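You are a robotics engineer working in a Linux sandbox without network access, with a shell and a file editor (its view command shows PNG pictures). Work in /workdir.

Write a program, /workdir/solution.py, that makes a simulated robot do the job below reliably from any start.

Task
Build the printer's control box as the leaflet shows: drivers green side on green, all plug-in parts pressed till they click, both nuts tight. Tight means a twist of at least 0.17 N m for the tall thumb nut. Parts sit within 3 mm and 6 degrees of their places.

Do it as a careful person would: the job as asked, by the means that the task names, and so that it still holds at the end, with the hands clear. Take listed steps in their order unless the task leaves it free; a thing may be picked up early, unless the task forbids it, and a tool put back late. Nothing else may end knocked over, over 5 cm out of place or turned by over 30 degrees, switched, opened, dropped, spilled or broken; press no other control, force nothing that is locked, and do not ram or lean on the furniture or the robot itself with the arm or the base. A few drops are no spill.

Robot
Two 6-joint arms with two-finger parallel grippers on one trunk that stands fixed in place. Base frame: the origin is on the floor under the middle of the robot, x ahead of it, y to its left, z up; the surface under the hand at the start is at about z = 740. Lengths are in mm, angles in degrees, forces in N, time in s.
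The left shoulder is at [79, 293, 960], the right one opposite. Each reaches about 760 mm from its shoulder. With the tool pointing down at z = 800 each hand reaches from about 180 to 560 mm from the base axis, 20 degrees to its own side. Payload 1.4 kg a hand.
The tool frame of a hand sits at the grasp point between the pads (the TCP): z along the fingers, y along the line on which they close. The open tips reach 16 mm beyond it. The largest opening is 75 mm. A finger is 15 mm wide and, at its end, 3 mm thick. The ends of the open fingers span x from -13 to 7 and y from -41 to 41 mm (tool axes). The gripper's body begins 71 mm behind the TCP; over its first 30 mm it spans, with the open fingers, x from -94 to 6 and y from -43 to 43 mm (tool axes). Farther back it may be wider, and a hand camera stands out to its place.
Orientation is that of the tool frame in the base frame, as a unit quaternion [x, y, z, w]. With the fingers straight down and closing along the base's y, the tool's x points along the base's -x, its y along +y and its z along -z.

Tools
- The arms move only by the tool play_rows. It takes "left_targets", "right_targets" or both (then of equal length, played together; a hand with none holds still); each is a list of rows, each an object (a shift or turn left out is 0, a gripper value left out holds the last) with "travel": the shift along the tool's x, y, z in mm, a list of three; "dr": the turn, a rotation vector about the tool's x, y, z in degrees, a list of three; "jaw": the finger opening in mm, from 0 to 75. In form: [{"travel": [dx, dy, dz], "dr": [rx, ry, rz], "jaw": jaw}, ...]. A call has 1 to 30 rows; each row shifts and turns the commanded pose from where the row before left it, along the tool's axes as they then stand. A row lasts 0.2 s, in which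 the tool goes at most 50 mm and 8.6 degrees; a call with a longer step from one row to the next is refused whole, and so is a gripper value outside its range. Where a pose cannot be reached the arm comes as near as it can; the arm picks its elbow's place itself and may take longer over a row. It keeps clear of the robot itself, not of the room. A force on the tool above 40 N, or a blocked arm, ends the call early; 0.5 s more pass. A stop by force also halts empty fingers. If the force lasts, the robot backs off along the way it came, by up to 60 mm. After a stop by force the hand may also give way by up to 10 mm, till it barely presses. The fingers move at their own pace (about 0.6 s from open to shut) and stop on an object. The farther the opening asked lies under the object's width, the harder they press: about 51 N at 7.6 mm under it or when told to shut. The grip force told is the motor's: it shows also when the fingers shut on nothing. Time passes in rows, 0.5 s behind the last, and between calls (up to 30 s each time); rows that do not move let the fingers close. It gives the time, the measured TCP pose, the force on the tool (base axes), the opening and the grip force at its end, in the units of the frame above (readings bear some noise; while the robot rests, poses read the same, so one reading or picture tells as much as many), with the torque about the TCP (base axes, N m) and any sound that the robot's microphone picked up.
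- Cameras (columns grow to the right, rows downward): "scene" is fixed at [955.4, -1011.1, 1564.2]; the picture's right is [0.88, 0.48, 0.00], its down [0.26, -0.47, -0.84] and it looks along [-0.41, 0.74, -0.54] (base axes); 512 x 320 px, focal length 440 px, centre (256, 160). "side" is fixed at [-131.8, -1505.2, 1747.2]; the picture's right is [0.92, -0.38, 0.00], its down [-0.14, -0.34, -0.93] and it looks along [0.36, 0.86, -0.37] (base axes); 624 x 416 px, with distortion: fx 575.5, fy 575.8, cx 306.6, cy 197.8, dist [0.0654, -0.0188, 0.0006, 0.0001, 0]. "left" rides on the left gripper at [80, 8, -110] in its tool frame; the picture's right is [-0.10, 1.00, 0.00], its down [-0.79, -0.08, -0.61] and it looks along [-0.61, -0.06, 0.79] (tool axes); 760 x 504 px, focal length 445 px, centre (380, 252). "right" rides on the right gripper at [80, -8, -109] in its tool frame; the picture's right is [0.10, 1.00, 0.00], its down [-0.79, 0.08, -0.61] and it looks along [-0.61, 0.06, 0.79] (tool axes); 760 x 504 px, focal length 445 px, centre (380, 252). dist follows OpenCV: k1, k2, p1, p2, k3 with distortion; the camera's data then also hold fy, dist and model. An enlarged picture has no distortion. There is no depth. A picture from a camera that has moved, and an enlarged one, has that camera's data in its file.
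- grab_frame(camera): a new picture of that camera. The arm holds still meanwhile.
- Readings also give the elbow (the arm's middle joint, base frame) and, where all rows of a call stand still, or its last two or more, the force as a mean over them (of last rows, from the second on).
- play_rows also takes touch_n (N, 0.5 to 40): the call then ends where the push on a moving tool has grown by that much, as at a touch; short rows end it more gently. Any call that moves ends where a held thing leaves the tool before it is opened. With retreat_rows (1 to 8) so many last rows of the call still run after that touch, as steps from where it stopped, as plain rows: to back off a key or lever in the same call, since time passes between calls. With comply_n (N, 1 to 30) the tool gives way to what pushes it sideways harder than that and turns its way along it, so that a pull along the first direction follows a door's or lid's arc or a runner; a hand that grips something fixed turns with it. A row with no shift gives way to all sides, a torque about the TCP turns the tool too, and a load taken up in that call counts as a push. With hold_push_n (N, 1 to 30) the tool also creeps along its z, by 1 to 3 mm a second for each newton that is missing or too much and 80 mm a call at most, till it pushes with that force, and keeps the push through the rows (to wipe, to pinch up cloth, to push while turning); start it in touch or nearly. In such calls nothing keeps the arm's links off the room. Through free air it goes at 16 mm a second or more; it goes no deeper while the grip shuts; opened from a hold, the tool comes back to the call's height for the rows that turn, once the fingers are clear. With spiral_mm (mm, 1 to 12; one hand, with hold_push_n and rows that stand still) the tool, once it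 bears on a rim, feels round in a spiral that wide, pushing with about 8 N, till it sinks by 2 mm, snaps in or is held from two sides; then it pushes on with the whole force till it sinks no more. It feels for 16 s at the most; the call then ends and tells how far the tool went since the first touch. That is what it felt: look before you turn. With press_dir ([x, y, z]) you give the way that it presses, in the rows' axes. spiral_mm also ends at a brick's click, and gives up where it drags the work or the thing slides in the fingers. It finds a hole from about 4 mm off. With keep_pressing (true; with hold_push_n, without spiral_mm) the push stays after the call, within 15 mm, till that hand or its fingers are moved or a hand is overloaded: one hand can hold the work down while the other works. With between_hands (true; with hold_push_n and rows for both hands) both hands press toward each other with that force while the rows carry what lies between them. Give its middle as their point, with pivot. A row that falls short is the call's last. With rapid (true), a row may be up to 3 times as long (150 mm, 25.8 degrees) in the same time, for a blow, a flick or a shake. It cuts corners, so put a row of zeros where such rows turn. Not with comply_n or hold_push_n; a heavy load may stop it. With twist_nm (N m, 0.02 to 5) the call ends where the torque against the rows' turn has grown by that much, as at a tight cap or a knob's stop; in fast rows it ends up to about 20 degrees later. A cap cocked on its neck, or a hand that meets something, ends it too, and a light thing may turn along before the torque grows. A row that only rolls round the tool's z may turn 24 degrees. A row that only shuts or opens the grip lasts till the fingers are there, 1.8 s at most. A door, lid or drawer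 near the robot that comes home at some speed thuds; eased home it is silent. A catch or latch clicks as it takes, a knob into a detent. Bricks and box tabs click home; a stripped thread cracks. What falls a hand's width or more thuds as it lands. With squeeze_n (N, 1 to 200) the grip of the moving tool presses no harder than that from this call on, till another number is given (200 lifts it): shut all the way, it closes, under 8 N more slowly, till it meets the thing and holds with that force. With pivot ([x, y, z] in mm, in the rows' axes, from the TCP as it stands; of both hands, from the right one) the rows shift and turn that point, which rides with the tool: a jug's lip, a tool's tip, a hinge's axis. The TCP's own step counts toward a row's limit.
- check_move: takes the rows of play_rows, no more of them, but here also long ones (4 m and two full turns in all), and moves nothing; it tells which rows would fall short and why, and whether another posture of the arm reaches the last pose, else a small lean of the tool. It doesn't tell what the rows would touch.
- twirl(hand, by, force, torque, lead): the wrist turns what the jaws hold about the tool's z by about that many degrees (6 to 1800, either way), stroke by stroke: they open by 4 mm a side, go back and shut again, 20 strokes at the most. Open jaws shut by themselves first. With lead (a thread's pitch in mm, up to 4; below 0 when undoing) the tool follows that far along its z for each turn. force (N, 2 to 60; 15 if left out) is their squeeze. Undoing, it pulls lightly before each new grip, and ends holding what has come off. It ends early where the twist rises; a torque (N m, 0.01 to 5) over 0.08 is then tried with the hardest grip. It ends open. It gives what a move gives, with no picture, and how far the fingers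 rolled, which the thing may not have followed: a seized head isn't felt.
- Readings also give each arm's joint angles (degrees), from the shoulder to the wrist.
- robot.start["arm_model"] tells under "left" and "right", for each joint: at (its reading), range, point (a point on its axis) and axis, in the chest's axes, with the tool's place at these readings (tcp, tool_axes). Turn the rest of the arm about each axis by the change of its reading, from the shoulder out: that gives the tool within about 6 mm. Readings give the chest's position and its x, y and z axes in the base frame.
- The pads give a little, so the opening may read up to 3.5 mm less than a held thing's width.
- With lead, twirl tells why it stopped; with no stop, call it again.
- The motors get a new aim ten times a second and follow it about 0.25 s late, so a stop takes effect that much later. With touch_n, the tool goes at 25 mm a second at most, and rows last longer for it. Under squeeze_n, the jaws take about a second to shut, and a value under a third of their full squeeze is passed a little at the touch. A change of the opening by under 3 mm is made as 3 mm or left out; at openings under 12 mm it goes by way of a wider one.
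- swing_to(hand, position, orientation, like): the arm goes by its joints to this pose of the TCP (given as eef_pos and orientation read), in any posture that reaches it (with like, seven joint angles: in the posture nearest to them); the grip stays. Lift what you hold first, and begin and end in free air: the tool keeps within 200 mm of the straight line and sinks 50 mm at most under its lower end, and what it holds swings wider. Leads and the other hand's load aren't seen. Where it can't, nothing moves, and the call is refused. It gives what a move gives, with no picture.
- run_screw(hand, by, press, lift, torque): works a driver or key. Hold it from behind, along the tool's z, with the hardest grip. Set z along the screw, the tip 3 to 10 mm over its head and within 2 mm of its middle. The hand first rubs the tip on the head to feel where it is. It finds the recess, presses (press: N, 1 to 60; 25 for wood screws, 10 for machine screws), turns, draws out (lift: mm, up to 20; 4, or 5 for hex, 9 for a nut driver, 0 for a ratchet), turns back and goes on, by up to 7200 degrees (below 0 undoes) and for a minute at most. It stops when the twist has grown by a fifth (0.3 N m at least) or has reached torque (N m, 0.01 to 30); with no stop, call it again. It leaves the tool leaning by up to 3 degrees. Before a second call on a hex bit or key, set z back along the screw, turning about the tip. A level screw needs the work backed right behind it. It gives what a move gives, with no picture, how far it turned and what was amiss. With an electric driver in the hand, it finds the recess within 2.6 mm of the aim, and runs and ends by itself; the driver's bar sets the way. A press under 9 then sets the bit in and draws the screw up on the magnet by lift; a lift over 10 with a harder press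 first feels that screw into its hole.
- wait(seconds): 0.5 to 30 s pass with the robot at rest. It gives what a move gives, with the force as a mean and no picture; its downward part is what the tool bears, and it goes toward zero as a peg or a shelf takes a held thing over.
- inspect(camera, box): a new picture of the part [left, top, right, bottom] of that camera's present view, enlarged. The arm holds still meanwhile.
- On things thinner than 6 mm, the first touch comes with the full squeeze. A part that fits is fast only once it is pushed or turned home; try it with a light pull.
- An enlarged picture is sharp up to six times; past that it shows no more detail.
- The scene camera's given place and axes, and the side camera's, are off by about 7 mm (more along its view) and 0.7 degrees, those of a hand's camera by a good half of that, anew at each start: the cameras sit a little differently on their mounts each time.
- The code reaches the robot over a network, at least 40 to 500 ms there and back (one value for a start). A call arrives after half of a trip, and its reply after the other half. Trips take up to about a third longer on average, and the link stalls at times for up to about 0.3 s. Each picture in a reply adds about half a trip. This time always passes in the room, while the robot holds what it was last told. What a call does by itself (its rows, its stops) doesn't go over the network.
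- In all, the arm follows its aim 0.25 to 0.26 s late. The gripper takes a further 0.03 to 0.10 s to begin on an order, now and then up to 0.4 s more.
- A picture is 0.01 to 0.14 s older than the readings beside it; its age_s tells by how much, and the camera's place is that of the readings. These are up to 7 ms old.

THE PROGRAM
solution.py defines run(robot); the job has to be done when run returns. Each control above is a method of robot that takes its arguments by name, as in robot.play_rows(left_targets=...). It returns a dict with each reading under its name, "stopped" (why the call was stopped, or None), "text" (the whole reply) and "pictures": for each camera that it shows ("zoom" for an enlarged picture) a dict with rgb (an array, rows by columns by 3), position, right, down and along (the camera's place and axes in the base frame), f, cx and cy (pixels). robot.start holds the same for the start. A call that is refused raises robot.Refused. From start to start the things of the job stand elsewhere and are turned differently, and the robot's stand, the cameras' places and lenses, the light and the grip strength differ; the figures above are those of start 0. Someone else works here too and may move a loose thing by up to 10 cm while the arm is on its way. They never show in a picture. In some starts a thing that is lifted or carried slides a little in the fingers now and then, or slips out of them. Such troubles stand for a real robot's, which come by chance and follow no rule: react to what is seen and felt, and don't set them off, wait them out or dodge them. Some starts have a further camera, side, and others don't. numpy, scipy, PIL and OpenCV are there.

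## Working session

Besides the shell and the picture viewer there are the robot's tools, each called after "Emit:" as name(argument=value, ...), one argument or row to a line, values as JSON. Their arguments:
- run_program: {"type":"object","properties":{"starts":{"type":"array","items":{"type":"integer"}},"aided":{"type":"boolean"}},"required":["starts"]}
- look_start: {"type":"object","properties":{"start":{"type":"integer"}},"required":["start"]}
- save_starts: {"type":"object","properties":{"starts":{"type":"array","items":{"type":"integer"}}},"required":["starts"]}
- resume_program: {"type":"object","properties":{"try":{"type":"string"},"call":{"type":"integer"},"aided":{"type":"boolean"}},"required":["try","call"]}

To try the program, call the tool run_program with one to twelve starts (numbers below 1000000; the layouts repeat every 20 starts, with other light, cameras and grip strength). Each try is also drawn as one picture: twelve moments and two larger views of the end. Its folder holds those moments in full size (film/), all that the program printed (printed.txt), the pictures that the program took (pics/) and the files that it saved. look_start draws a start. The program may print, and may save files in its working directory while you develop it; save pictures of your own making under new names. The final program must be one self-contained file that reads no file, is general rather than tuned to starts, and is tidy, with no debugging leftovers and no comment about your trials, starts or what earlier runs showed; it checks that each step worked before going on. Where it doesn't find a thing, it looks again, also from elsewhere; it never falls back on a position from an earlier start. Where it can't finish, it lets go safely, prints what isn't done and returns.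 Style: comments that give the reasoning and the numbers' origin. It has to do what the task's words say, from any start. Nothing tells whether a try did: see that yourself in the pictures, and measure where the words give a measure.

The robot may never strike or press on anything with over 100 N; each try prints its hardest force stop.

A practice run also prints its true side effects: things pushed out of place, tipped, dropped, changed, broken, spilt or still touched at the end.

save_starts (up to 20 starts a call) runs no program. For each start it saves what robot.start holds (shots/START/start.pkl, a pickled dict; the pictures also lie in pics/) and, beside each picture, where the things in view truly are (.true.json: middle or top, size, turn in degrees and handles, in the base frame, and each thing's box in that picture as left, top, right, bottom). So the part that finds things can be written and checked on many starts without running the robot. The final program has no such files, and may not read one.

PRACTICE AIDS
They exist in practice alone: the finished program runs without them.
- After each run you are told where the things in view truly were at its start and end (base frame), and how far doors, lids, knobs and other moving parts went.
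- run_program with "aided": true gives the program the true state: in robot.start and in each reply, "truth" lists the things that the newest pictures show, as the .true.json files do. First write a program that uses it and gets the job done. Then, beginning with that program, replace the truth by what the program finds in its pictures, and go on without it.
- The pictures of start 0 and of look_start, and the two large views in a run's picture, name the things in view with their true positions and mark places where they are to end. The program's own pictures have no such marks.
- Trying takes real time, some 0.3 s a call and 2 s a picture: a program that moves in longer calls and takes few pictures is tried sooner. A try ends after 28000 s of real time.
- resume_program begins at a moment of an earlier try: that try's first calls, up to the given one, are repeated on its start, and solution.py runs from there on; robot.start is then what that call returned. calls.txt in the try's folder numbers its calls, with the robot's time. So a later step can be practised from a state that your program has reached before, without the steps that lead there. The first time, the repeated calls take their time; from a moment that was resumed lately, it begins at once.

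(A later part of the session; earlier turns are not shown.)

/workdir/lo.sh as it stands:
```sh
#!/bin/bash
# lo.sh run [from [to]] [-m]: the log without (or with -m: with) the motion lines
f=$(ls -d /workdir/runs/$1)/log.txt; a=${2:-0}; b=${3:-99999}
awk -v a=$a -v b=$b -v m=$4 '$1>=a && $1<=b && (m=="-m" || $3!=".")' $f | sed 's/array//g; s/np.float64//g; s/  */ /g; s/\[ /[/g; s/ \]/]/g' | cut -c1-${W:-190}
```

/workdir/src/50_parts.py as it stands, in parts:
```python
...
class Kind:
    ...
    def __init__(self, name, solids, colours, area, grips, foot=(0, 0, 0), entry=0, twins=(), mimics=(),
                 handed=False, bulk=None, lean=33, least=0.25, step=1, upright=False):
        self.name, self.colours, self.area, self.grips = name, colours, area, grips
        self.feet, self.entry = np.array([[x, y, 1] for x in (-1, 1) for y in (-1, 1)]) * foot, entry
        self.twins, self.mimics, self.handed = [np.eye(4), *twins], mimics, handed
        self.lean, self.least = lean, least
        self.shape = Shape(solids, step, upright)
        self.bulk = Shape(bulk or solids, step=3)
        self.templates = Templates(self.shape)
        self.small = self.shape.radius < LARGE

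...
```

Emit:
run_program(
  starts=[13,0],
  aided=true,
)

```text
start 13: the program crashed; ended at 301 s after 149 calls; force stops 0; side effects: control board is still touched; picture: runs/014_start13/film.png
truly, at the start (base frame, mm): controller case middle [391.0, 101.0, 754.0], turned 33.0 degrees; controller card middle [419.0, -131.0, 757.0], turned -46.0 degrees; fan hood middle [371.0, 417.0, 768.0], turned -138.0 degrees; motor driver middle [235.0, -318.0, 757.0], turned -139.0 degrees; motor driver middle [278.0, -297.0, 757.0], turned 117.0 degrees; motor driver middle [174.0, -211.0, 748.0], turned 149.0 degrees; motor driver middle [330.0, -292.0, 758.0], turned -91.0 degrees; flat fuse middle [206.0, -121.0, 746.0], turned 1.0 degrees; terminal block middle [234.0, -269.0, 751.0], turned 166.0 degrees; tall thumb nut middle [204.0, 214.0, 750.0], turned 52.0 degrees; tall thumb nut middle [223.0, 396.0, 753.0], turned -109.0 degrees; circuit parts board middle [310.0, -180.0, 747.0], turned -90.0 degrees; fan hood board middle [314.0, 406.0, 743.0], turned -82.0 degrees; control box leaflet middle [643.0, 130.0, 873.0], turned -92.0 degrees
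truly, at the end (base frame, mm): controller case middle [391.0, 101.0, 754.0], turned 33.0 degrees; controller card middle [392.0, 103.0, 795.0], turned 33.0 degrees; fan hood middle [371.0, 417.0, 768.0], turned -138.0 degrees; motor driver middle [235.0, -318.0, 757.0], turned -139.0 degrees; motor driver middle [278.0, -297.0, 757.0], turned 117.0 degrees; motor driver middle [174.0, -211.0, 748.0], turned 149.0 degrees; motor driver middle [330.0, -292.0, 758.0], turned -91.0 degrees; flat fuse middle [206.0, -121.0, 746.0], turned 1.0 degrees; terminal block middle [234.0, -269.0, 751.0], turned 166.0 degrees; tall thumb nut middle [204.0, 214.0, 750.0], turned 52.0 degrees; tall thumb nut middle [223.0, 396.0, 753.0], turned -109.0 degrees; fan hood board middle [314.0, 406.0, 743.0], turned -82.0 degrees; control box leaflet middle [643.0, 130.0, 873.0], turned -92.0 degrees; circuit parts board middle [310.0, -180.0, 747.0], turned -90.0 degrees
Trouble: the card is not as it was
Traceback (most recent call last):
  File "solution.py", line 1901, in run
    try: job.build()
         ~~~~~~~~~^^
  File "solution.py", line 1780, in build
    self.attempt(self.install, *step)
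    ~~~~~~~~~~~~^^^^^^^^^^^^^^^^^^^^^
  File "solution.py", line 1661, in attempt
    return step(*arguments)
  File "solution.py", line 1759, in install
    insert(hand, base, seat)
    ~~~~~~^^^^^^^^^^^^^^^^^^
  File "solution.py", line 1535, in insert
    seen = compare(hand, base, seat, 14)
  File "solution.py", line 1518, in compare
    views = [hand.zoom(base.corners, reach + 2)] + [near] * part.kind.small
                                                   ~~~~~~~^~~~~~~~~~~~~~~~~
TypeError: can't multiply sequence by non-int of type 'numpy.bool'

start 0: the program crashed; ended at 260 s after 129 calls; force stops 0; side effects: control board is still touched; picture: runs/014_start0/film.png
truly, at the start (base frame, mm): controller case middle [560.0, 50.0, 754.0], turned -90.0 degrees; controller card middle [543.0, -188.0, 760.0], turned -13.0 degrees; fan hood middle [494.0, 377.0, 768.0], turned -105.0 degrees; motor driver middle [449.0, -290.0, 757.0], turned -75.0 degrees; motor driver middle [406.0, -347.0, 757.0], turned -7.0 degrees; motor driver middle [450.0, -318.0, 757.0], turned 61.0 degrees; motor driver middle [572.0, -282.0, 748.0], turned -150.0 degrees; flat fuse middle [362.0, -220.0, 749.0], turned -52.0 degrees; terminal block middle [401.0, -269.0, 757.0], turned -86.0 degrees; tall thumb nut middle [506.0, 180.0, 754.0], turned -73.0 degrees; tall thumb nut middle [353.0, 366.0, 756.0], turned 106.0 degrees; fan hood board middle [439.0, 330.0, 743.0], turned -90.0 degrees; circuit parts board middle [459.0, -235.0, 747.0], turned -86.0 degrees
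truly, at the end (base frame, mm): controller case middle [394.0, 51.0, 754.0], turned 47.0 degrees; controller card middle [390.0, 52.0, 802.0], turned 47.0 degrees; fan hood middle [494.0, 377.0, 768.0], turned -105.0 degrees; motor driver middle [449.0, -290.0, 757.0], turned -75.0 degrees; motor driver middle [406.0, -347.0, 757.0], turned -7.0 degrees; motor driver middle [450.0, -318.0, 757.0], turned 61.0 degrees; motor driver middle [572.0, -282.0, 748.0], turned -150.0 degrees; flat fuse middle [362.0, -220.0, 749.0], turned -52.0 degrees; terminal block middle [401.0, -269.0, 757.0], turned -86.0 degrees; tall thumb nut middle [506.0, 180.0, 754.0], turned -72.0 degrees; tall thumb nut middle [356.0, 367.0, 756.0], turned 48.0 degrees; fan hood board middle [439.0, 330.0, 743.0], turned -90.0 degrees; circuit parts board middle [459.0, -235.0, 747.0], turned -86.0 degrees; control box leaflet middle [780.0, 43.0, 873.0], turned -78.0 degrees
Traceback (most recent call last):
  File "solution.py", line 1901, in run
    try: job.build()
         ~~~~~~~~~^^
  File "solution.py", line 1780, in build
    self.attempt(self.install, *step)
    ~~~~~~~~~~~~^^^^^^^^^^^^^^^^^^^^^
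  File "solution.py", line 1661, in attempt
    return step(*arguments)
  File "solution.py", line 1759, in install
    insert(hand, base, seat)
    ~~~~~~^^^^^^^^^^^^^^^^^^
  File "solution.py", line 1535, in insert
    seen = compare(hand, base, seat, 14)
  File "solution.py", line 1518, in compare
    views = [hand.zoom(base.corners, reach + 2)] + [near] * part.kind.small
                                                   ~~~~~~~^~~~~~~~~~~~~~~~~
TypeError: can't multiply sequence by non-int of type 'numpy.bool'
```

```bash
cd /workdir; sed -i 's/self.small = self.shape.radius < LARGE/self.small = bool(self.shape.radius < LARGE)/' src/50_parts.py; grep -n "self.small" src/50_parts.py; W=170 ./lo.sh 014_start13 40 999; echo; W=170 ./lo.sh 014_start0 44 999
```

```text
76:        self.small = bool(self.shape.radius < LARGE)
 40 92 identify r card OK [423.2 -136.9 766.] q0.46 a0.84 n672 low -6 vs truth [0.1 -8.8 -4.7] yaw -50/-46 tilt 11/8
 43 97 identify r card OK [403.7 -145.4 766.] q0.52 a0.93 n679 low -13 vs truth [0. -12.3 -9.] yaw -50/-46 tilt 11/8
 43 97 calibrate [5.1 1.3 1.2 0.8 1.9 2.8 1.2 9.6 2.8 3. 1.8] [(([-0.4, 1.1, 0. , 1.6, -2.4, -0.4]), ([10.2, 5.6, 3.8])), (([-0.6, 0.7, -0.8, 0.6, -1.4, -4.8]), ([-0.5, -
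 47 110 identify l hood BAD [355.6 405.9 766.] q0.43 a0.90 n584 low -2 vs truth [0.4 0.9 -5.3] yaw -139/-138 tilt 1/0
 48 110 identify l terminal block BAD [396. 625.8 751.2] q0.09 a0.37 n207 low -1 vs truth [167.3 893.2 1.4] yaw 58/166 tilt 102/90
 49 110 identify l terminal block BAD [352.2 615.2 751.2] q0.06 a0.28 n263 low -2 vs truth [122.5 886.4 2.6] yaw -114/166 tilt 119/90
 50 110 identify l thumb nut BAD [572.8 186.7 753.9] q0.13 a0.78 n188 low -9 vs truth [358.5 -30.9 -1.7] yaw 78/52 tilt 57/81
 53 121 identify l case BAD [225.2 401.4 766.] q0.10 a0.92 n787 low -0 vs truth [-149.4 148.8 1.] yaw -42/33 tilt 0/0
 54 121 identify l case BAD [350. 641.2 766.] q0.13 a0.86 n575 low -1 vs truth [-176. 254.1 0.7] yaw 166/33 tilt 0/0
 55 121 identify l case BAD [206.7 225.2 766.] q0.11 a0.91 n774 low 1 vs truth [-152.1 156.4 3.] yaw -44/33 tilt 0/0
 56 121 identify l hood OK [358.3 416.1 766.] q0.48 a0.84 n603 low -3 vs truth [-1.1 2.9 -6.2] yaw 41/-138 tilt 2/0
 57 121 identify l terminal block BAD [363. 653.6 751.2] q0.05 a0.02 n199 low 1 vs truth [126.2 933. 3.8] yaw -67/166 tilt 35/90
 58 121 identify l thumb nut BAD [226.9 399.2 753.9] q0.57 a0.88 n134 low -1 vs truth [-1.5 3.6 -2.1] yaw 76/-109 tilt 90/92
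 59 121 identify l thumb nut BAD [356.3 647.8 753.9] q0.15 a0.51 n245 low -11 vs truth [138. 248.5 -0.2] yaw -132/-109 tilt 142/92
 60 121 identify l thumb nut OK [207.7 216.5 753.9] q0.51 a0.97 n221 low -8 vs truth [-2.5 -0.8 -7.6] yaw -145/52 tilt 81/81
 63 140 identify l case OK [415.4 78.1 766.] q0.69 a0.98 n734 low -7 vs truth [-0.8 1. -4.2] yaw 33/33 tilt 1/0
 64 140 identify l thumb nut BAD [572. 185.6 753.9] q0.12 a0.75 n186 low -7 vs truth [359.3 -21.7 1.9] yaw 174/52 tilt 51/81
 65 140 identify l thumb nut BAD [681.6 81.8 753.9] q0.20 a0.89 n201 low -5 vs truth [481.6 -123.7 2.1] yaw 26/52 tilt 59/81
 70 160 identify r card OK [416.3 -120.2 766.] q0.60 a0.82 n617 low 0 vs truth [0.3 -0.8 1.7] yaw -47/-46 tilt 9/8
 71 160 identify r thumb nut BAD [595.5 96.7 753.9] q0.09 a0.81 n188 low -12 vs truth [381.5 -124. -4.6] yaw 88/52 tilt 54/81
 72 160 identify r thumb nut BAD [583.8 -23.2 753.9] q0.21 a0.42 n190 low -1 vs truth [388.2 -237.5 10.7] yaw -83/52 tilt 17/81
 73 160 identify r thumb nut BAD [379.5 -122.3 753.9] q0.16 a0.59 n171 low -16 vs truth [172.5 -338.6 -3.5] yaw 172/52 tilt 13/81
 76 168 identify r motor driver OK [179.6 -214.8 751.4] q0.51 a0.86 n678 low 1 vs truth [-0.6 -1.3 1.1] yaw 149/149 tilt 97/96
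 77 168 identify r motor driver OK [273.2 -298. 751.4] q0.33 a0.80 n702 low 4 vs truth [-2.1 -1.4 -1.5] yaw 117/117 tilt 179/180
 78 168 identify r motor driver OK [226.2 -323.2 751.4] q0.38 a0.78 n697 low 6 vs truth [-1.5 -1.6 0.4] yaw -139/-139 tilt 179/180
 79 168 identify r terminal block OK [232.7 -270.6 751.2] q0.57 a0.91 n253 low 3 vs truth [-3.6 -1.4 -2.] yaw -14/166 tilt 89/90
 80 168 identify r thumb nut BAD [579.5 119.8 753.9] q0.18 a0.80 n180 low -11 vs truth [364.4 -96.3 -3.2] yaw -6/52 tilt 53/81
 81 168 identify r thumb nut BAD [375.1 -117.8 753.9] q0.12 a0.04 n167 low -11 vs truth [168. -328.7 -0.3] yaw 118/52 tilt 40/81
 82 168 identify r thumb nut BAD [570.3 -2.9 753.9] q0.22 a0.38 n172 low 3 vs truth [373.8 -214.3 13.5] yaw -39/52 tilt 39/81
 86 190 identify l thumb nut OK [226.6 400. 753.9] q0.55 a0.98 n224 low -9 vs truth [-0.1 -0.5 -9.2] yaw 70/-109 tilt 92/92
 90 197 identify r motor driver OK [331.6 -300.3 751.4] q0.39 a0.94 n561 low 8 vs truth [1.1 -5.2 -1.8] yaw -105/-91 tilt 95/96
 91 197 identify r fuse BAD [484.6 -435.1 750.4] q0.14 a0.24 n107 low 0 vs truth [277.9 -317.1 4.3] yaw -46/1 tilt 80/90
 92 197 identify r fuse BAD [381. -118.1 750.4] q0.14 a0.01 n111 low -3 vs truth [178.8 -4.5 0.4] yaw -96/1 tilt 75/90
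 99 214 identify r fuse BAD [483.6 -432. 750.4] q0.17 a0.19 n70 low 5 vs truth [277.5 -314.4 5.5] yaw -109/1 tilt 47/90
 106 228 identify r fuse OK [204.7 -131.4 750.4] q0.56 a0.97 n115 low -0 vs truth [-1. -3.4 -1.1] yaw 1/1 tilt 88/90
 106 228 == checkpoint 106 surveyed
 106 228 stage 2.2442098340429686 0 2.2442098340429686 None [387.7 105.9 734.4] 32.602323865926934
 106 228 == checkpoint 106 staged
 106 228 pick card 1.1 right [419.3 -131.8 758.7] w20 pad[0. -12. 9.] a-15
 108 234 measure r case OK q0.43 a0.98 n605 moved(tool) [-1.5 -0.1 -7.5] [0.1 0.8 -0.2] vs truth [-0.3 0.7 3.4] yaw 33/33 tilt 0/0 
 109 234 measure r case OK q0.42 a0.98 n611 moved(tool) [0.1 0.1 -0.1] [0.1 0.1 -0.] vs truth [-0.3 0.6 3.5] yaw 33/33 tilt 0/0 
 114 245 measure r card BAD q0.06 a0.26 n553 moved(tool) [-8.7 -13.8 -16.3] [0.2 -2.1 -3.1] vs truth [-67.8 38. 26.1] yaw -44/-55 tilt 6/0 
 117 249 measure r card BAD q0.06 a0.27 n474 moved(tool) [-9.5 -14.1 -13.4] [-0.5 -0.9 -3.2] vs truth [-66.7 38.7 23.2] yaw -43/-55 tilt 8/0 
 119 253 TROUBLE the card is not as it was
 123 257 identify r card OK [491.3 -193.1 766.] q0.46 a0.91 n686 low -4 vs truth [-0.4 -3.9 -3.] yaw -55/-55 tilt 1/0
 123 257 pick card 1.3 right [501.6 -179.9 746.] w20 pad[0. -12. 9.] a-15
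 125 262 measure r case OK q0.43 a0.98 n624 moved(tool) [-0.7 0.2 -0.1] [-0.1 0.1 -0.2] vs truth [-0.9 1. 3.7] yaw 33/33 tilt 0/0 
 126 262 measure r case OK q0.43 a0.98 n624 moved(tool) [-0. -0. 0.] [0. -0. -0.] vs truth [-0.9 1. 3.7] yaw 33/33 tilt 0/0 
 131 274 measure r card OK q0.44 a0.88 n616 moved(tool) [-2.8 0.7 -0.2] [0.3 -0.1 -0.1] vs truth [1.4 -1.7 -2.1] yaw -55/-55 tilt 0/0 
 134 278 measure r card OK q0.47 a0.88 n584 moved(tool) [0.7 -0.4 0.4] [0. -0. 0.2] vs truth [1.1 -2.3 -2.7] yaw -55/-55 tilt 0/0 
 137 281 measure r card OK q0.45 a0.87 n565 moved(tool) [-0.4 1.2 0.3] [-0.1 -0.1 -0.2] vs truth [0.8 -1.1 -2.8] yaw -55/-55 tilt 0/0 
 146 292 measure r card OK q0.42 a0.86 n539 moved(tool) [-0.1 0.2 -0.1] [0.1 -0.1 0.2] vs truth [2.2 -1.1 -1.] yaw -55/-55 tilt 1/1 
 146 292 holding w20 pad[0.3 -11.2 10.1] a-15 finish 0.9 onward inf
 146 292 == checkpoint 146 holding card
 148 299 measure r card OK q0.45 a0.88 n539 moved(tool) [0.2 -0.1 -0.2] [-0. 0.1 -0.] vs truth [-0.3 0.8 3.6] yaw 33/33 tilt 1/2 

 44 95 identify r card OK [530.1 -189. 766.] q0.60 a0.93 n649 low 6 vs truth [0.6 -2.9 5.9] yaw -13/-13 tilt 9/9
 44 95 calibrate [2.3 1.2 1.8 0.5 2.2 1.4 4.1 0.9 1.9 1.7 2.2 0.7] [(([-0.5, 0.7, -0.1, -3.8, -1.4, 3.2]), ([-13.6, 7.1, 4.4])), (([-0.2, 0.6, -0. , 0.5, 1.6, -1.6]), ([1
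 48 106 identify l case BAD [343.5 371.3 766.] q0.15 a0.93 n586 low -0 vs truth [-256.7 311.5 1.1] yaw 100/-90 tilt 0/0
 49 106 identify l case BAD [487.7 177.4 766.] q0.16 a0.90 n587 low 0 vs truth [-94.8 111.9 1.8] yaw 91/-90 tilt 0/0
 50 106 identify l hood OK [468.5 410.5 766.] q0.58 a0.83 n342 low -3 vs truth [1.9 4. -7.4] yaw 75/-105 tilt 1/0
 51 106 identify l terminal block BAD [244.2 1.4 751.2] q0.14 a0.48 n208 low -9 vs truth [-156.2 273.2 -9.3] yaw 81/-86 tilt 130/0
 52 106 identify l thumb nut OK [348.9 376.4 753.9] q0.50 a0.95 n221 low -1 vs truth [1.9 5.6 -7.1] yaw 22/106 tilt 82/81
 53 106 identify l thumb nut OK [498.4 175.4 753.9] q0.60 a0.98 n219 low -13 vs truth [5.6 2.5 -13.5] yaw 12/-73 tilt 71/70
 56 122 identify l case OK [490.3 50.9 766.] q0.60 a0.96 n424 low -6 vs truth [0.6 2.9 -3.7] yaw -90/-90 tilt 1/0
 57 122 identify l card OK [514.8 -171.2 766.] q0.64 a0.91 n587 low -3 vs truth [-0.3 3.9 -1.5] yaw -13/-13 tilt 10/9
 58 122 identify l terminal block BAD [240.5 22.6 751.2] q0.25 a0.64 n172 low 2 vs truth [-161. 293. -3.2] yaw 80/-86 tilt 76/0
 62 135 identify r motor driver OK [453.4 -284. 751.4] q0.65 a0.88 n737 low 9 vs truth [-6. 4.7 4.] yaw -76/-75 tilt 179/180
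 63 135 identify r terminal block OK [405.3 -261.6 751.2] q0.42 a0.74 n170 low -2 vs truth [6.1 9.1 -7.7] yaw 101/-86 tilt 44/0
 64 135 identify r fuse OK [356.2 -217.1 750.4] q0.59 a0.96 n112 low -2 vs truth [3.5 9.2 -5.5] yaw 130/-52 tilt 91/114
 67 147 identify r motor driver OK [566.6 -283.4 751.4] q0.68 a0.91 n492 low -2 vs truth [0.5 2.8 -2.7] yaw -151/-150 tilt 94/96
 68 147 identify r motor driver BAD [408.9 -343.8 751.4] q0.29 a0.84 n594 low 6 vs truth [-0.3 1.9 3.] yaw -7/-7 tilt 165/180
 69 147 identify r motor driver BAD [453.9 -312. 751.4] q0.21 a0.78 n502 low -5 vs truth [3.5 6.8 -8.1] yaw 61/61 tilt 153/180
 70 147 identify r motor driver OK [446.1 -321.8 751.4] q0.37 a0.79 n678 low 7 vs truth [-1.4 1.7 1.4] yaw 61/61 tilt 180/180
 73 160 identify r motor driver OK [402.8 -343.7 751.4] q0.52 a0.88 n669 low 6 vs truth [-4. 0.8 1.] yaw -7/-7 tilt 179/180
 73 160 == checkpoint 73 surveyed
 73 160 stage 97.0771212305849 13.839887333540782 3.3105400105318092 left [390. 52.9 734.7] 44.93159936301655
 79 178 measure l case OK q0.69 a0.97 n382 moved(tool) [0.1 -0.3 -2.3] [-0. -0.1 0.] vs truth [0. 3.6 -1.5] yaw -90/-90 tilt 1/0 
 82 182 measure l case OK q0.69 a0.98 n329 moved(tool) [-0.6 -1. 0.8] [-0.1 0.1 0.] vs truth [-0.9 2.7 -2.3] yaw -90/-90 tilt 1/0 
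 85 185 measure l case OK q0.71 a1.00 n248 moved(tool) [-1.2 0. -0.8] [-0.1 -0.1 0.1] vs truth [-0.9 1.8 -1.2] yaw -90/-90 tilt 1/0 
 101 210 identify l thumb nut OK [505.5 172.7 753.9] q0.54 a0.97 n224 low -10 vs truth [3.6 1.1 -10.4] yaw -134/-72 tilt 71/70
 104 214 identify l case OK [415.7 21.2 766.] q0.67 a0.99 n735 low -4 vs truth [0.5 -0.4 -1.6] yaw 47/47 tilt 1/0
 104 214 stage 3.4399225944130514 0 3.4399225944130514 None [391.1 53.6 736.9] 47.073225064983646
 104 214 == checkpoint 104 staged
 104 214 pick card 1.7 right [542.7 -184.1 758.5] w20 pad[-0. -12. 9.] a+15
 107 228 measure r case OK q0.51 a0.99 n591 moved(tool) [3.7 1.5 -3.8] [-0.1 0.5 -0.1] vs truth [-0.4 2.4 3.] yaw 47/47 tilt 1/0 
 108 228 measure r case OK q0.49 a0.99 n592 moved(tool) [-0. -0. 0.] [-0.1 0.1 -0.] vs truth [-0.4 2.4 3.] yaw 47/47 tilt 1/0 
 112 236 measure r card OK q0.40 a0.60 n672 moved(tool) [-2.3 -1.6 -2.9] [0.1 0.4 -0.2] vs truth [-2. 1.4 1.1] yaw -13/-13 tilt 10/9 
 114 239 measure r card OK q0.42 a0.59 n666 moved(tool) [0. 0.1 0.6] [-0. -0. -0.] vs truth [-2. 1.5 0.4] yaw -13/-13 tilt 10/9 
 117 243 measure r card OK q0.42 a0.59 n686 moved(tool) [0.5 -0.8 0.7] [0. -0.3 -0.] vs truth [-2.7 2.3 -0.1] yaw -13/-13 tilt 10/9 
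 126 253 measure r card OK q0.44 a0.59 n669 moved(tool) [-1. 0.1 -0.4] [0.5 0.5 0.2] vs truth [-1.5 1.7 0.3] yaw -13/-13 tilt 11/10 
 126 253 holding w20 pad[-0.1 -10.6 10.7] a+15 finish 0.9 onward inf
 126 253 == checkpoint 126 holding card
 128 258 measure r card OK q0.48 a0.77 n666 moved(tool) [0. -0. -0.1] [-0.1 -0.1 -0.] vs truth [1.5 2.4 2.8] yaw 47/47 tilt 0/1 
```

```bash
cd /workdir && ls && wc -l src/*.py && cat mk.sh && cat ex/j1.py && cat devtail.py
```

```text
all.txt
dev.py
devtail.py
ex
fake.py
kin_test.py
lg.py
lo.sh
lst.py
mk.sh
models_dev.py
mont.py
off.py
pics
runs
sh.py
shots
solution.py
src
start0
truths.py
v
   74 src/10_geometry.py
   97 src/20_arm.py
  103 src/30_shape.py
  319 src/40_vision.py
  197 src/50_parts.py
  257 src/60_hand.py
  175 src/70_search.py
  170 src/80_plan.py
  187 src/85_skills.py
  203 src/90_job.py
 1782 total
#!/bin/bash
# mk.sh [experiment]: builds solution.py from src (+ harness + experiment)
cd /workdir
if [ -z "$1" ]; then cat src/*.py | grep -v '#D$' > solution.py; else cat src/*.py devtail.py "$@" > solution.py; fi
python -m pyflakes solution.py 2>/dev/null | head; python -c "import ast;ast.parse(open('solution.py').read())"
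def screw_on(hand): raise KeyboardInterrupt
def run(robot):
    _D['robot']=robot
    job=Job(robot)
    try: job.build()
    except KeyboardInterrupt: pass
    except Trouble as t: print('stopped',t)
    print('done',job.done,_D['n'],job.bench.readings['time_s'],round(_tm.time()-_D['t0']),round(_tm.process_time()))


# ======================= development harness (never part of the final program) =======================
import pickle as _pk, time as _tm, os as _os, sys as _sys, traceback as _tb
np.set_printoptions(precision=1, suppress=True, linewidth=200)
_D = dict(n=0, log=None, bench=None, fits=[], t0=_tm.time(), truth={}, base=0)
def L(*a):
    if _D['log'] is None: _D['log'] = open('log.txt', 'w')
    b = _D['bench']
    print('%4d %6.0f' % (_D['n'], b.readings.get('time_s', 0) if b else 0), *a, file=_D['log'], flush=True)
KINDS = {k.name: k for k in (DRIVER, TERMINAL, FUSE, NUT, CARD, HOOD, CASE)}
_TN = {'motor driver': 'motor driver', 'terminal block': 'terminal block', 'fuse': 'flat fuse', 'thumb nut': 'tall thumb nut', 'card': 'controller card', 'hood': 'fan hood', 'case': 'controller case'}
_call0 = Bench.call
def _call(self, control, **a):
    _D['bench'] = self; _D['n'] += 1
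    r = _call0(self, control, **a)
    if r.get('truth') and control in ('grab_frame', 'inspect'): _D['truth'] = r['truth']
    if control in ('grab_frame', 'inspect'): _D['k'] = _D.get('k', -1) + 1
    else:
        ex = [l for l in r['text'].split('\n') if l and not l.startswith(('time_s', 'left_', 'right_', 'chest', 'left joints', 'right joints', 'truth', 'head pan'))]
        h = a.get('hand') or ('left' if 'left_targets' in a else 'right')
        rows = a.get(h + '_targets', [])
        L('   .', control if control != 'play_rows' else '', h[0], len(rows), 'd', np.sum([x.get('travel', [0, 0, 0]) for x in rows] + [[0, 0, 0]], 0), [x['jaw'] for x in rows if 'jaw' in x] or '',
          {k: v for k, v in a.items() if 'targets' not in k and k != 'hand'} or '', 'at', np.array(r[h + '_eef_pos']), 'F', np.array(r[h + '_contact_force']), 'w', r[h + '_grip_width'], r['stopped'] or '', ' | '.join(ex)[:300])
    return r
Bench.call = _call
_view0 = View.__init__
def _view(self, picture, white):
    _view0(self, picture, white); self.n = _D['n']; self.rgb = picture['rgb']; self.meta = dict(n=_D['n'], k=_D['k'], f=picture['f'], cx=picture['cx'], cy=picture['cy'], white=white)
View.__init__ = _view
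def _sname(sh):
    for k in KINDS.values():
        if k.shape is sh: return k.name
    return ('fingers', round(2 * (np.abs(sh.corners[:, 1]).min() + .2)))
def _draw(tag, shape, F, view, blockers):
    im = view.rgb.copy()
    o = Outline(shape, F.T, view, blockers, 3000)
    for u in view.pixel(carry(F.T, o.points)): cv2.circle(im, (int((u[0] - .5) * 16), int((u[1] - .5) * 16)), 18, (255, 0, 255), -1, cv2.LINE_AA, 4)
    cv2.putText(im, '%d %s q%.2f a%.2f n%d' % (view.n, tag, F.quality, F.agreement, F.count), (5, 24), 0, .8, (255, 255, 0), 2, cv2.LINE_AA)
    _os.makedirs('fits', exist_ok=True); cv2.imwrite('fits/%04d_%s.jpg' % (view.n, tag.replace(' ', '_')), im[..., ::-1], [1, 85])
def _terr(kind, T):
    ts = [t for t in _D['truth'] if t['name'] == _TN[kind.name]]
    if not ts: return ''
    m = carry(T, kind.shape.middle); t = min(ts, key=lambda t: norm(m - t['centre']))
    return 'vs truth %s yaw %.0f/%.0f tilt %.0f/%.0f' % (m - t['centre'], heading(T[:3, 0]), t['yaw'], angle(T[:3, 2], Z), t['tilt'])
def _keep(fn, rec):
    with open('fits.pkl', 'ab') as f: _pk.dump((fn, rec), f)
_track0, _rec0, _case0, _meas0, _ident0 = track, recognise, recognise_case, Hand.measure, identify
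def track(shape, T, views, blockers, reach, doubt):
    F = _track0(shape, T, views, blockers, reach, doubt); _D['F'] = F
    _keep('track', dict(shape=_sname(shape), T=T, views=[v.meta for v in views], blockers=[(_sname(s), P) for s, P in blockers], reach=reach, doubt=doubt, out=F.T, q=F.quality, a=F.agreement))
    _draw(str(_sname(shape)), shape, F, views[0], blockers); return F
def recognise(kind, view, place, up, blockers):
    F = _rec0(kind, view, place, up, blockers); _D['F'] = F
    _keep('recognise', dict(shape=kind.name, views=[view.meta], place=place, up=up, blockers=[(_sname(s), P) for s, P in blockers], out=F.T, q=F.quality, a=F.agreement))
    _draw('new ' + kind.name, kind.shape, F, view, blockers); return F
def recognise_case(view, back, blockers):
    F = _case0(view, back, blockers); _D['F'] = F
    _keep('case', dict(shape='case', views=[view.meta], back=back, blockers=[(_sname(s), P) for s, P in blockers], out=F.T, q=F.quality, a=F.agreement))
    _draw('new case', CASE.shape, F, view, blockers); return F
def _meas(self, part, *a, **k):
    T0 = part.T; ok = _meas0(self, part, *a, **k); F = _D['F']; P = self.eye @ F.T; m = part.kind.shape.middle
    L('measure', self.name[0], part.kind.name, 'OK' if ok else 'BAD', 'q%.2f a%.2f n%d' % (F.quality, F.agreement, F.count), 'moved(tool)', self.T[:3, :3].T @ (carry(P, m) - carry(T0, m)), self.T[:3, :3].T @ turn_of(P @ inv(T0)), _terr(part.kind, P), 'v%.2f' % part.votes if part.kind.handed else '')
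    return ok
Hand.measure = _meas
def identify(hand, kind, place, *a, **k):
    p = _ident0(hand, kind, place, *a, **k); F = _D['F']; P = hand.eye @ F.T
    L('identify', hand.name[0], kind.name, 'OK' if p[0] else 'BAD', place, 'q%.2f a%.2f n%d' % (F.quality, F.agreement, F.count), 'low %.0f' % (carry(P, kind.bulk.corners)[:, 2].min() - TABLE), _terr(kind, P)); return p
_cal0 = calibrate
def calibrate(s):
    r = _cal0(s); L('calibrate', r, [(a.offsets, a.foot_shift) for a in dict.fromkeys(a for a, _, _ in s)]); return r
class _P(_pk.Pickler):
    def persistent_id(self, o):
        if isinstance(o, Kind): return ('kind', o.name)
        if o is _D['robot']: return ('robot', 0)
        if isinstance(o, type) and o.__name__ in ('Bench', 'Hand', 'Arm', 'Part', 'Grasp', 'Job'): return ('cls', o.__name__)
def _plain(o, memo):
    if id(o) in memo: return ('ref', memo[id(o)])
    if isinstance(o, Kind): return ('kind', o.name)
    if o is _D['robot']: return ('robot',)
    if type(o).__name__ in ('Bench', 'Hand', 'Arm', 'Part', 'Grasp', 'Job'):
        memo[id(o)] = k = len(memo); return ('obj', k, type(o).__name__, {a: _plain(v, memo) for a, v in o.__dict__.items() if a != 'readings'})
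    if isinstance(o, (list, tuple)): return ('list', isinstance(o, tuple), [_plain(v, memo) for v in o])
    if isinstance(o, dict): return ('dict', [(_plain(k, memo), _plain(v, memo)) for k, v in o.items()])
    return ('val', o)
def _rich(p, memo):
    t = p[0]
    if t == 'ref': return memo[p[1]]
    if t == 'kind': return KINDS[p[1]]
    if t == 'robot': return _D['robot']
    if t == 'obj':
        memo[p[1]] = o = object.__new__(globals()[p[2]])
        for a, v in p[3].items(): o.__dict__[a] = _rich(v, memo)
        return o
    if t == 'list': return (tuple if p[1] else list)(_rich(v, memo) for v in p[2])
    if t == 'dict': return {_rich(k, memo): _rich(v, memo) for k, v in p[1]}
    return p[1]
def checkpoint(o, tag=''):
    _os.makedirs('ck', exist_ok=True); b = _D['bench']
    _pk.dump((_D['n'], _plain(o, {}), {k: v for k, v in b.readings.items() if k not in ('pictures', 'truth')}), open('ck/%d.pkl' % _D['n'], 'wb')); L('== checkpoint', _D['n'], tag)
def restore(path):
    n, p, r = _pk.load(open(path, 'rb')); o = _rich(p, {}); b = o if isinstance(o, Bench) else o.bench
    b.readings = dict(r); b.readings.update(_D['robot'].start if _D['robot'] else {}); _D['n'] = n; _D['bench'] = b; return o
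_print0 = print
def desc(g): return 'w%.0f pad%s a%+.0f'%(g.width,carry(g.T,[1,0,12]),angle(g.T[:3,2],-Z)*np.sign(g.T[2,0]+1e-6))
def off(hand, base, seat):
    D = inv(base.T @ seat) @ hand.load.T; return 'off %s %s' % (D[:3, 3], turn_of(D))
def peek(cam, at, half=60, tag='peek'):
    """a zoom of the scene camera, for the record only"""
    p = _D['robot'].start['pictures'].get(cam) or _D.get('scene'); d = np.array(at) - p['position']
    u = np.array([d @ p['right'], d @ p['down']]) / (d @ p['along']) * p['f'] + [p['cx'], p['cy']]
    _D['bench'].call('inspect', camera=cam, box=[float(v) for v in (u[0] - half, u[1] - half * .625, u[0] + half, u[1] + half * .625)])
def tru(name):
    return [(t['centre'], t['yaw'], t['tilt']) for t in _D['bench'].readings.get('truth', []) if name in t['name']]
```

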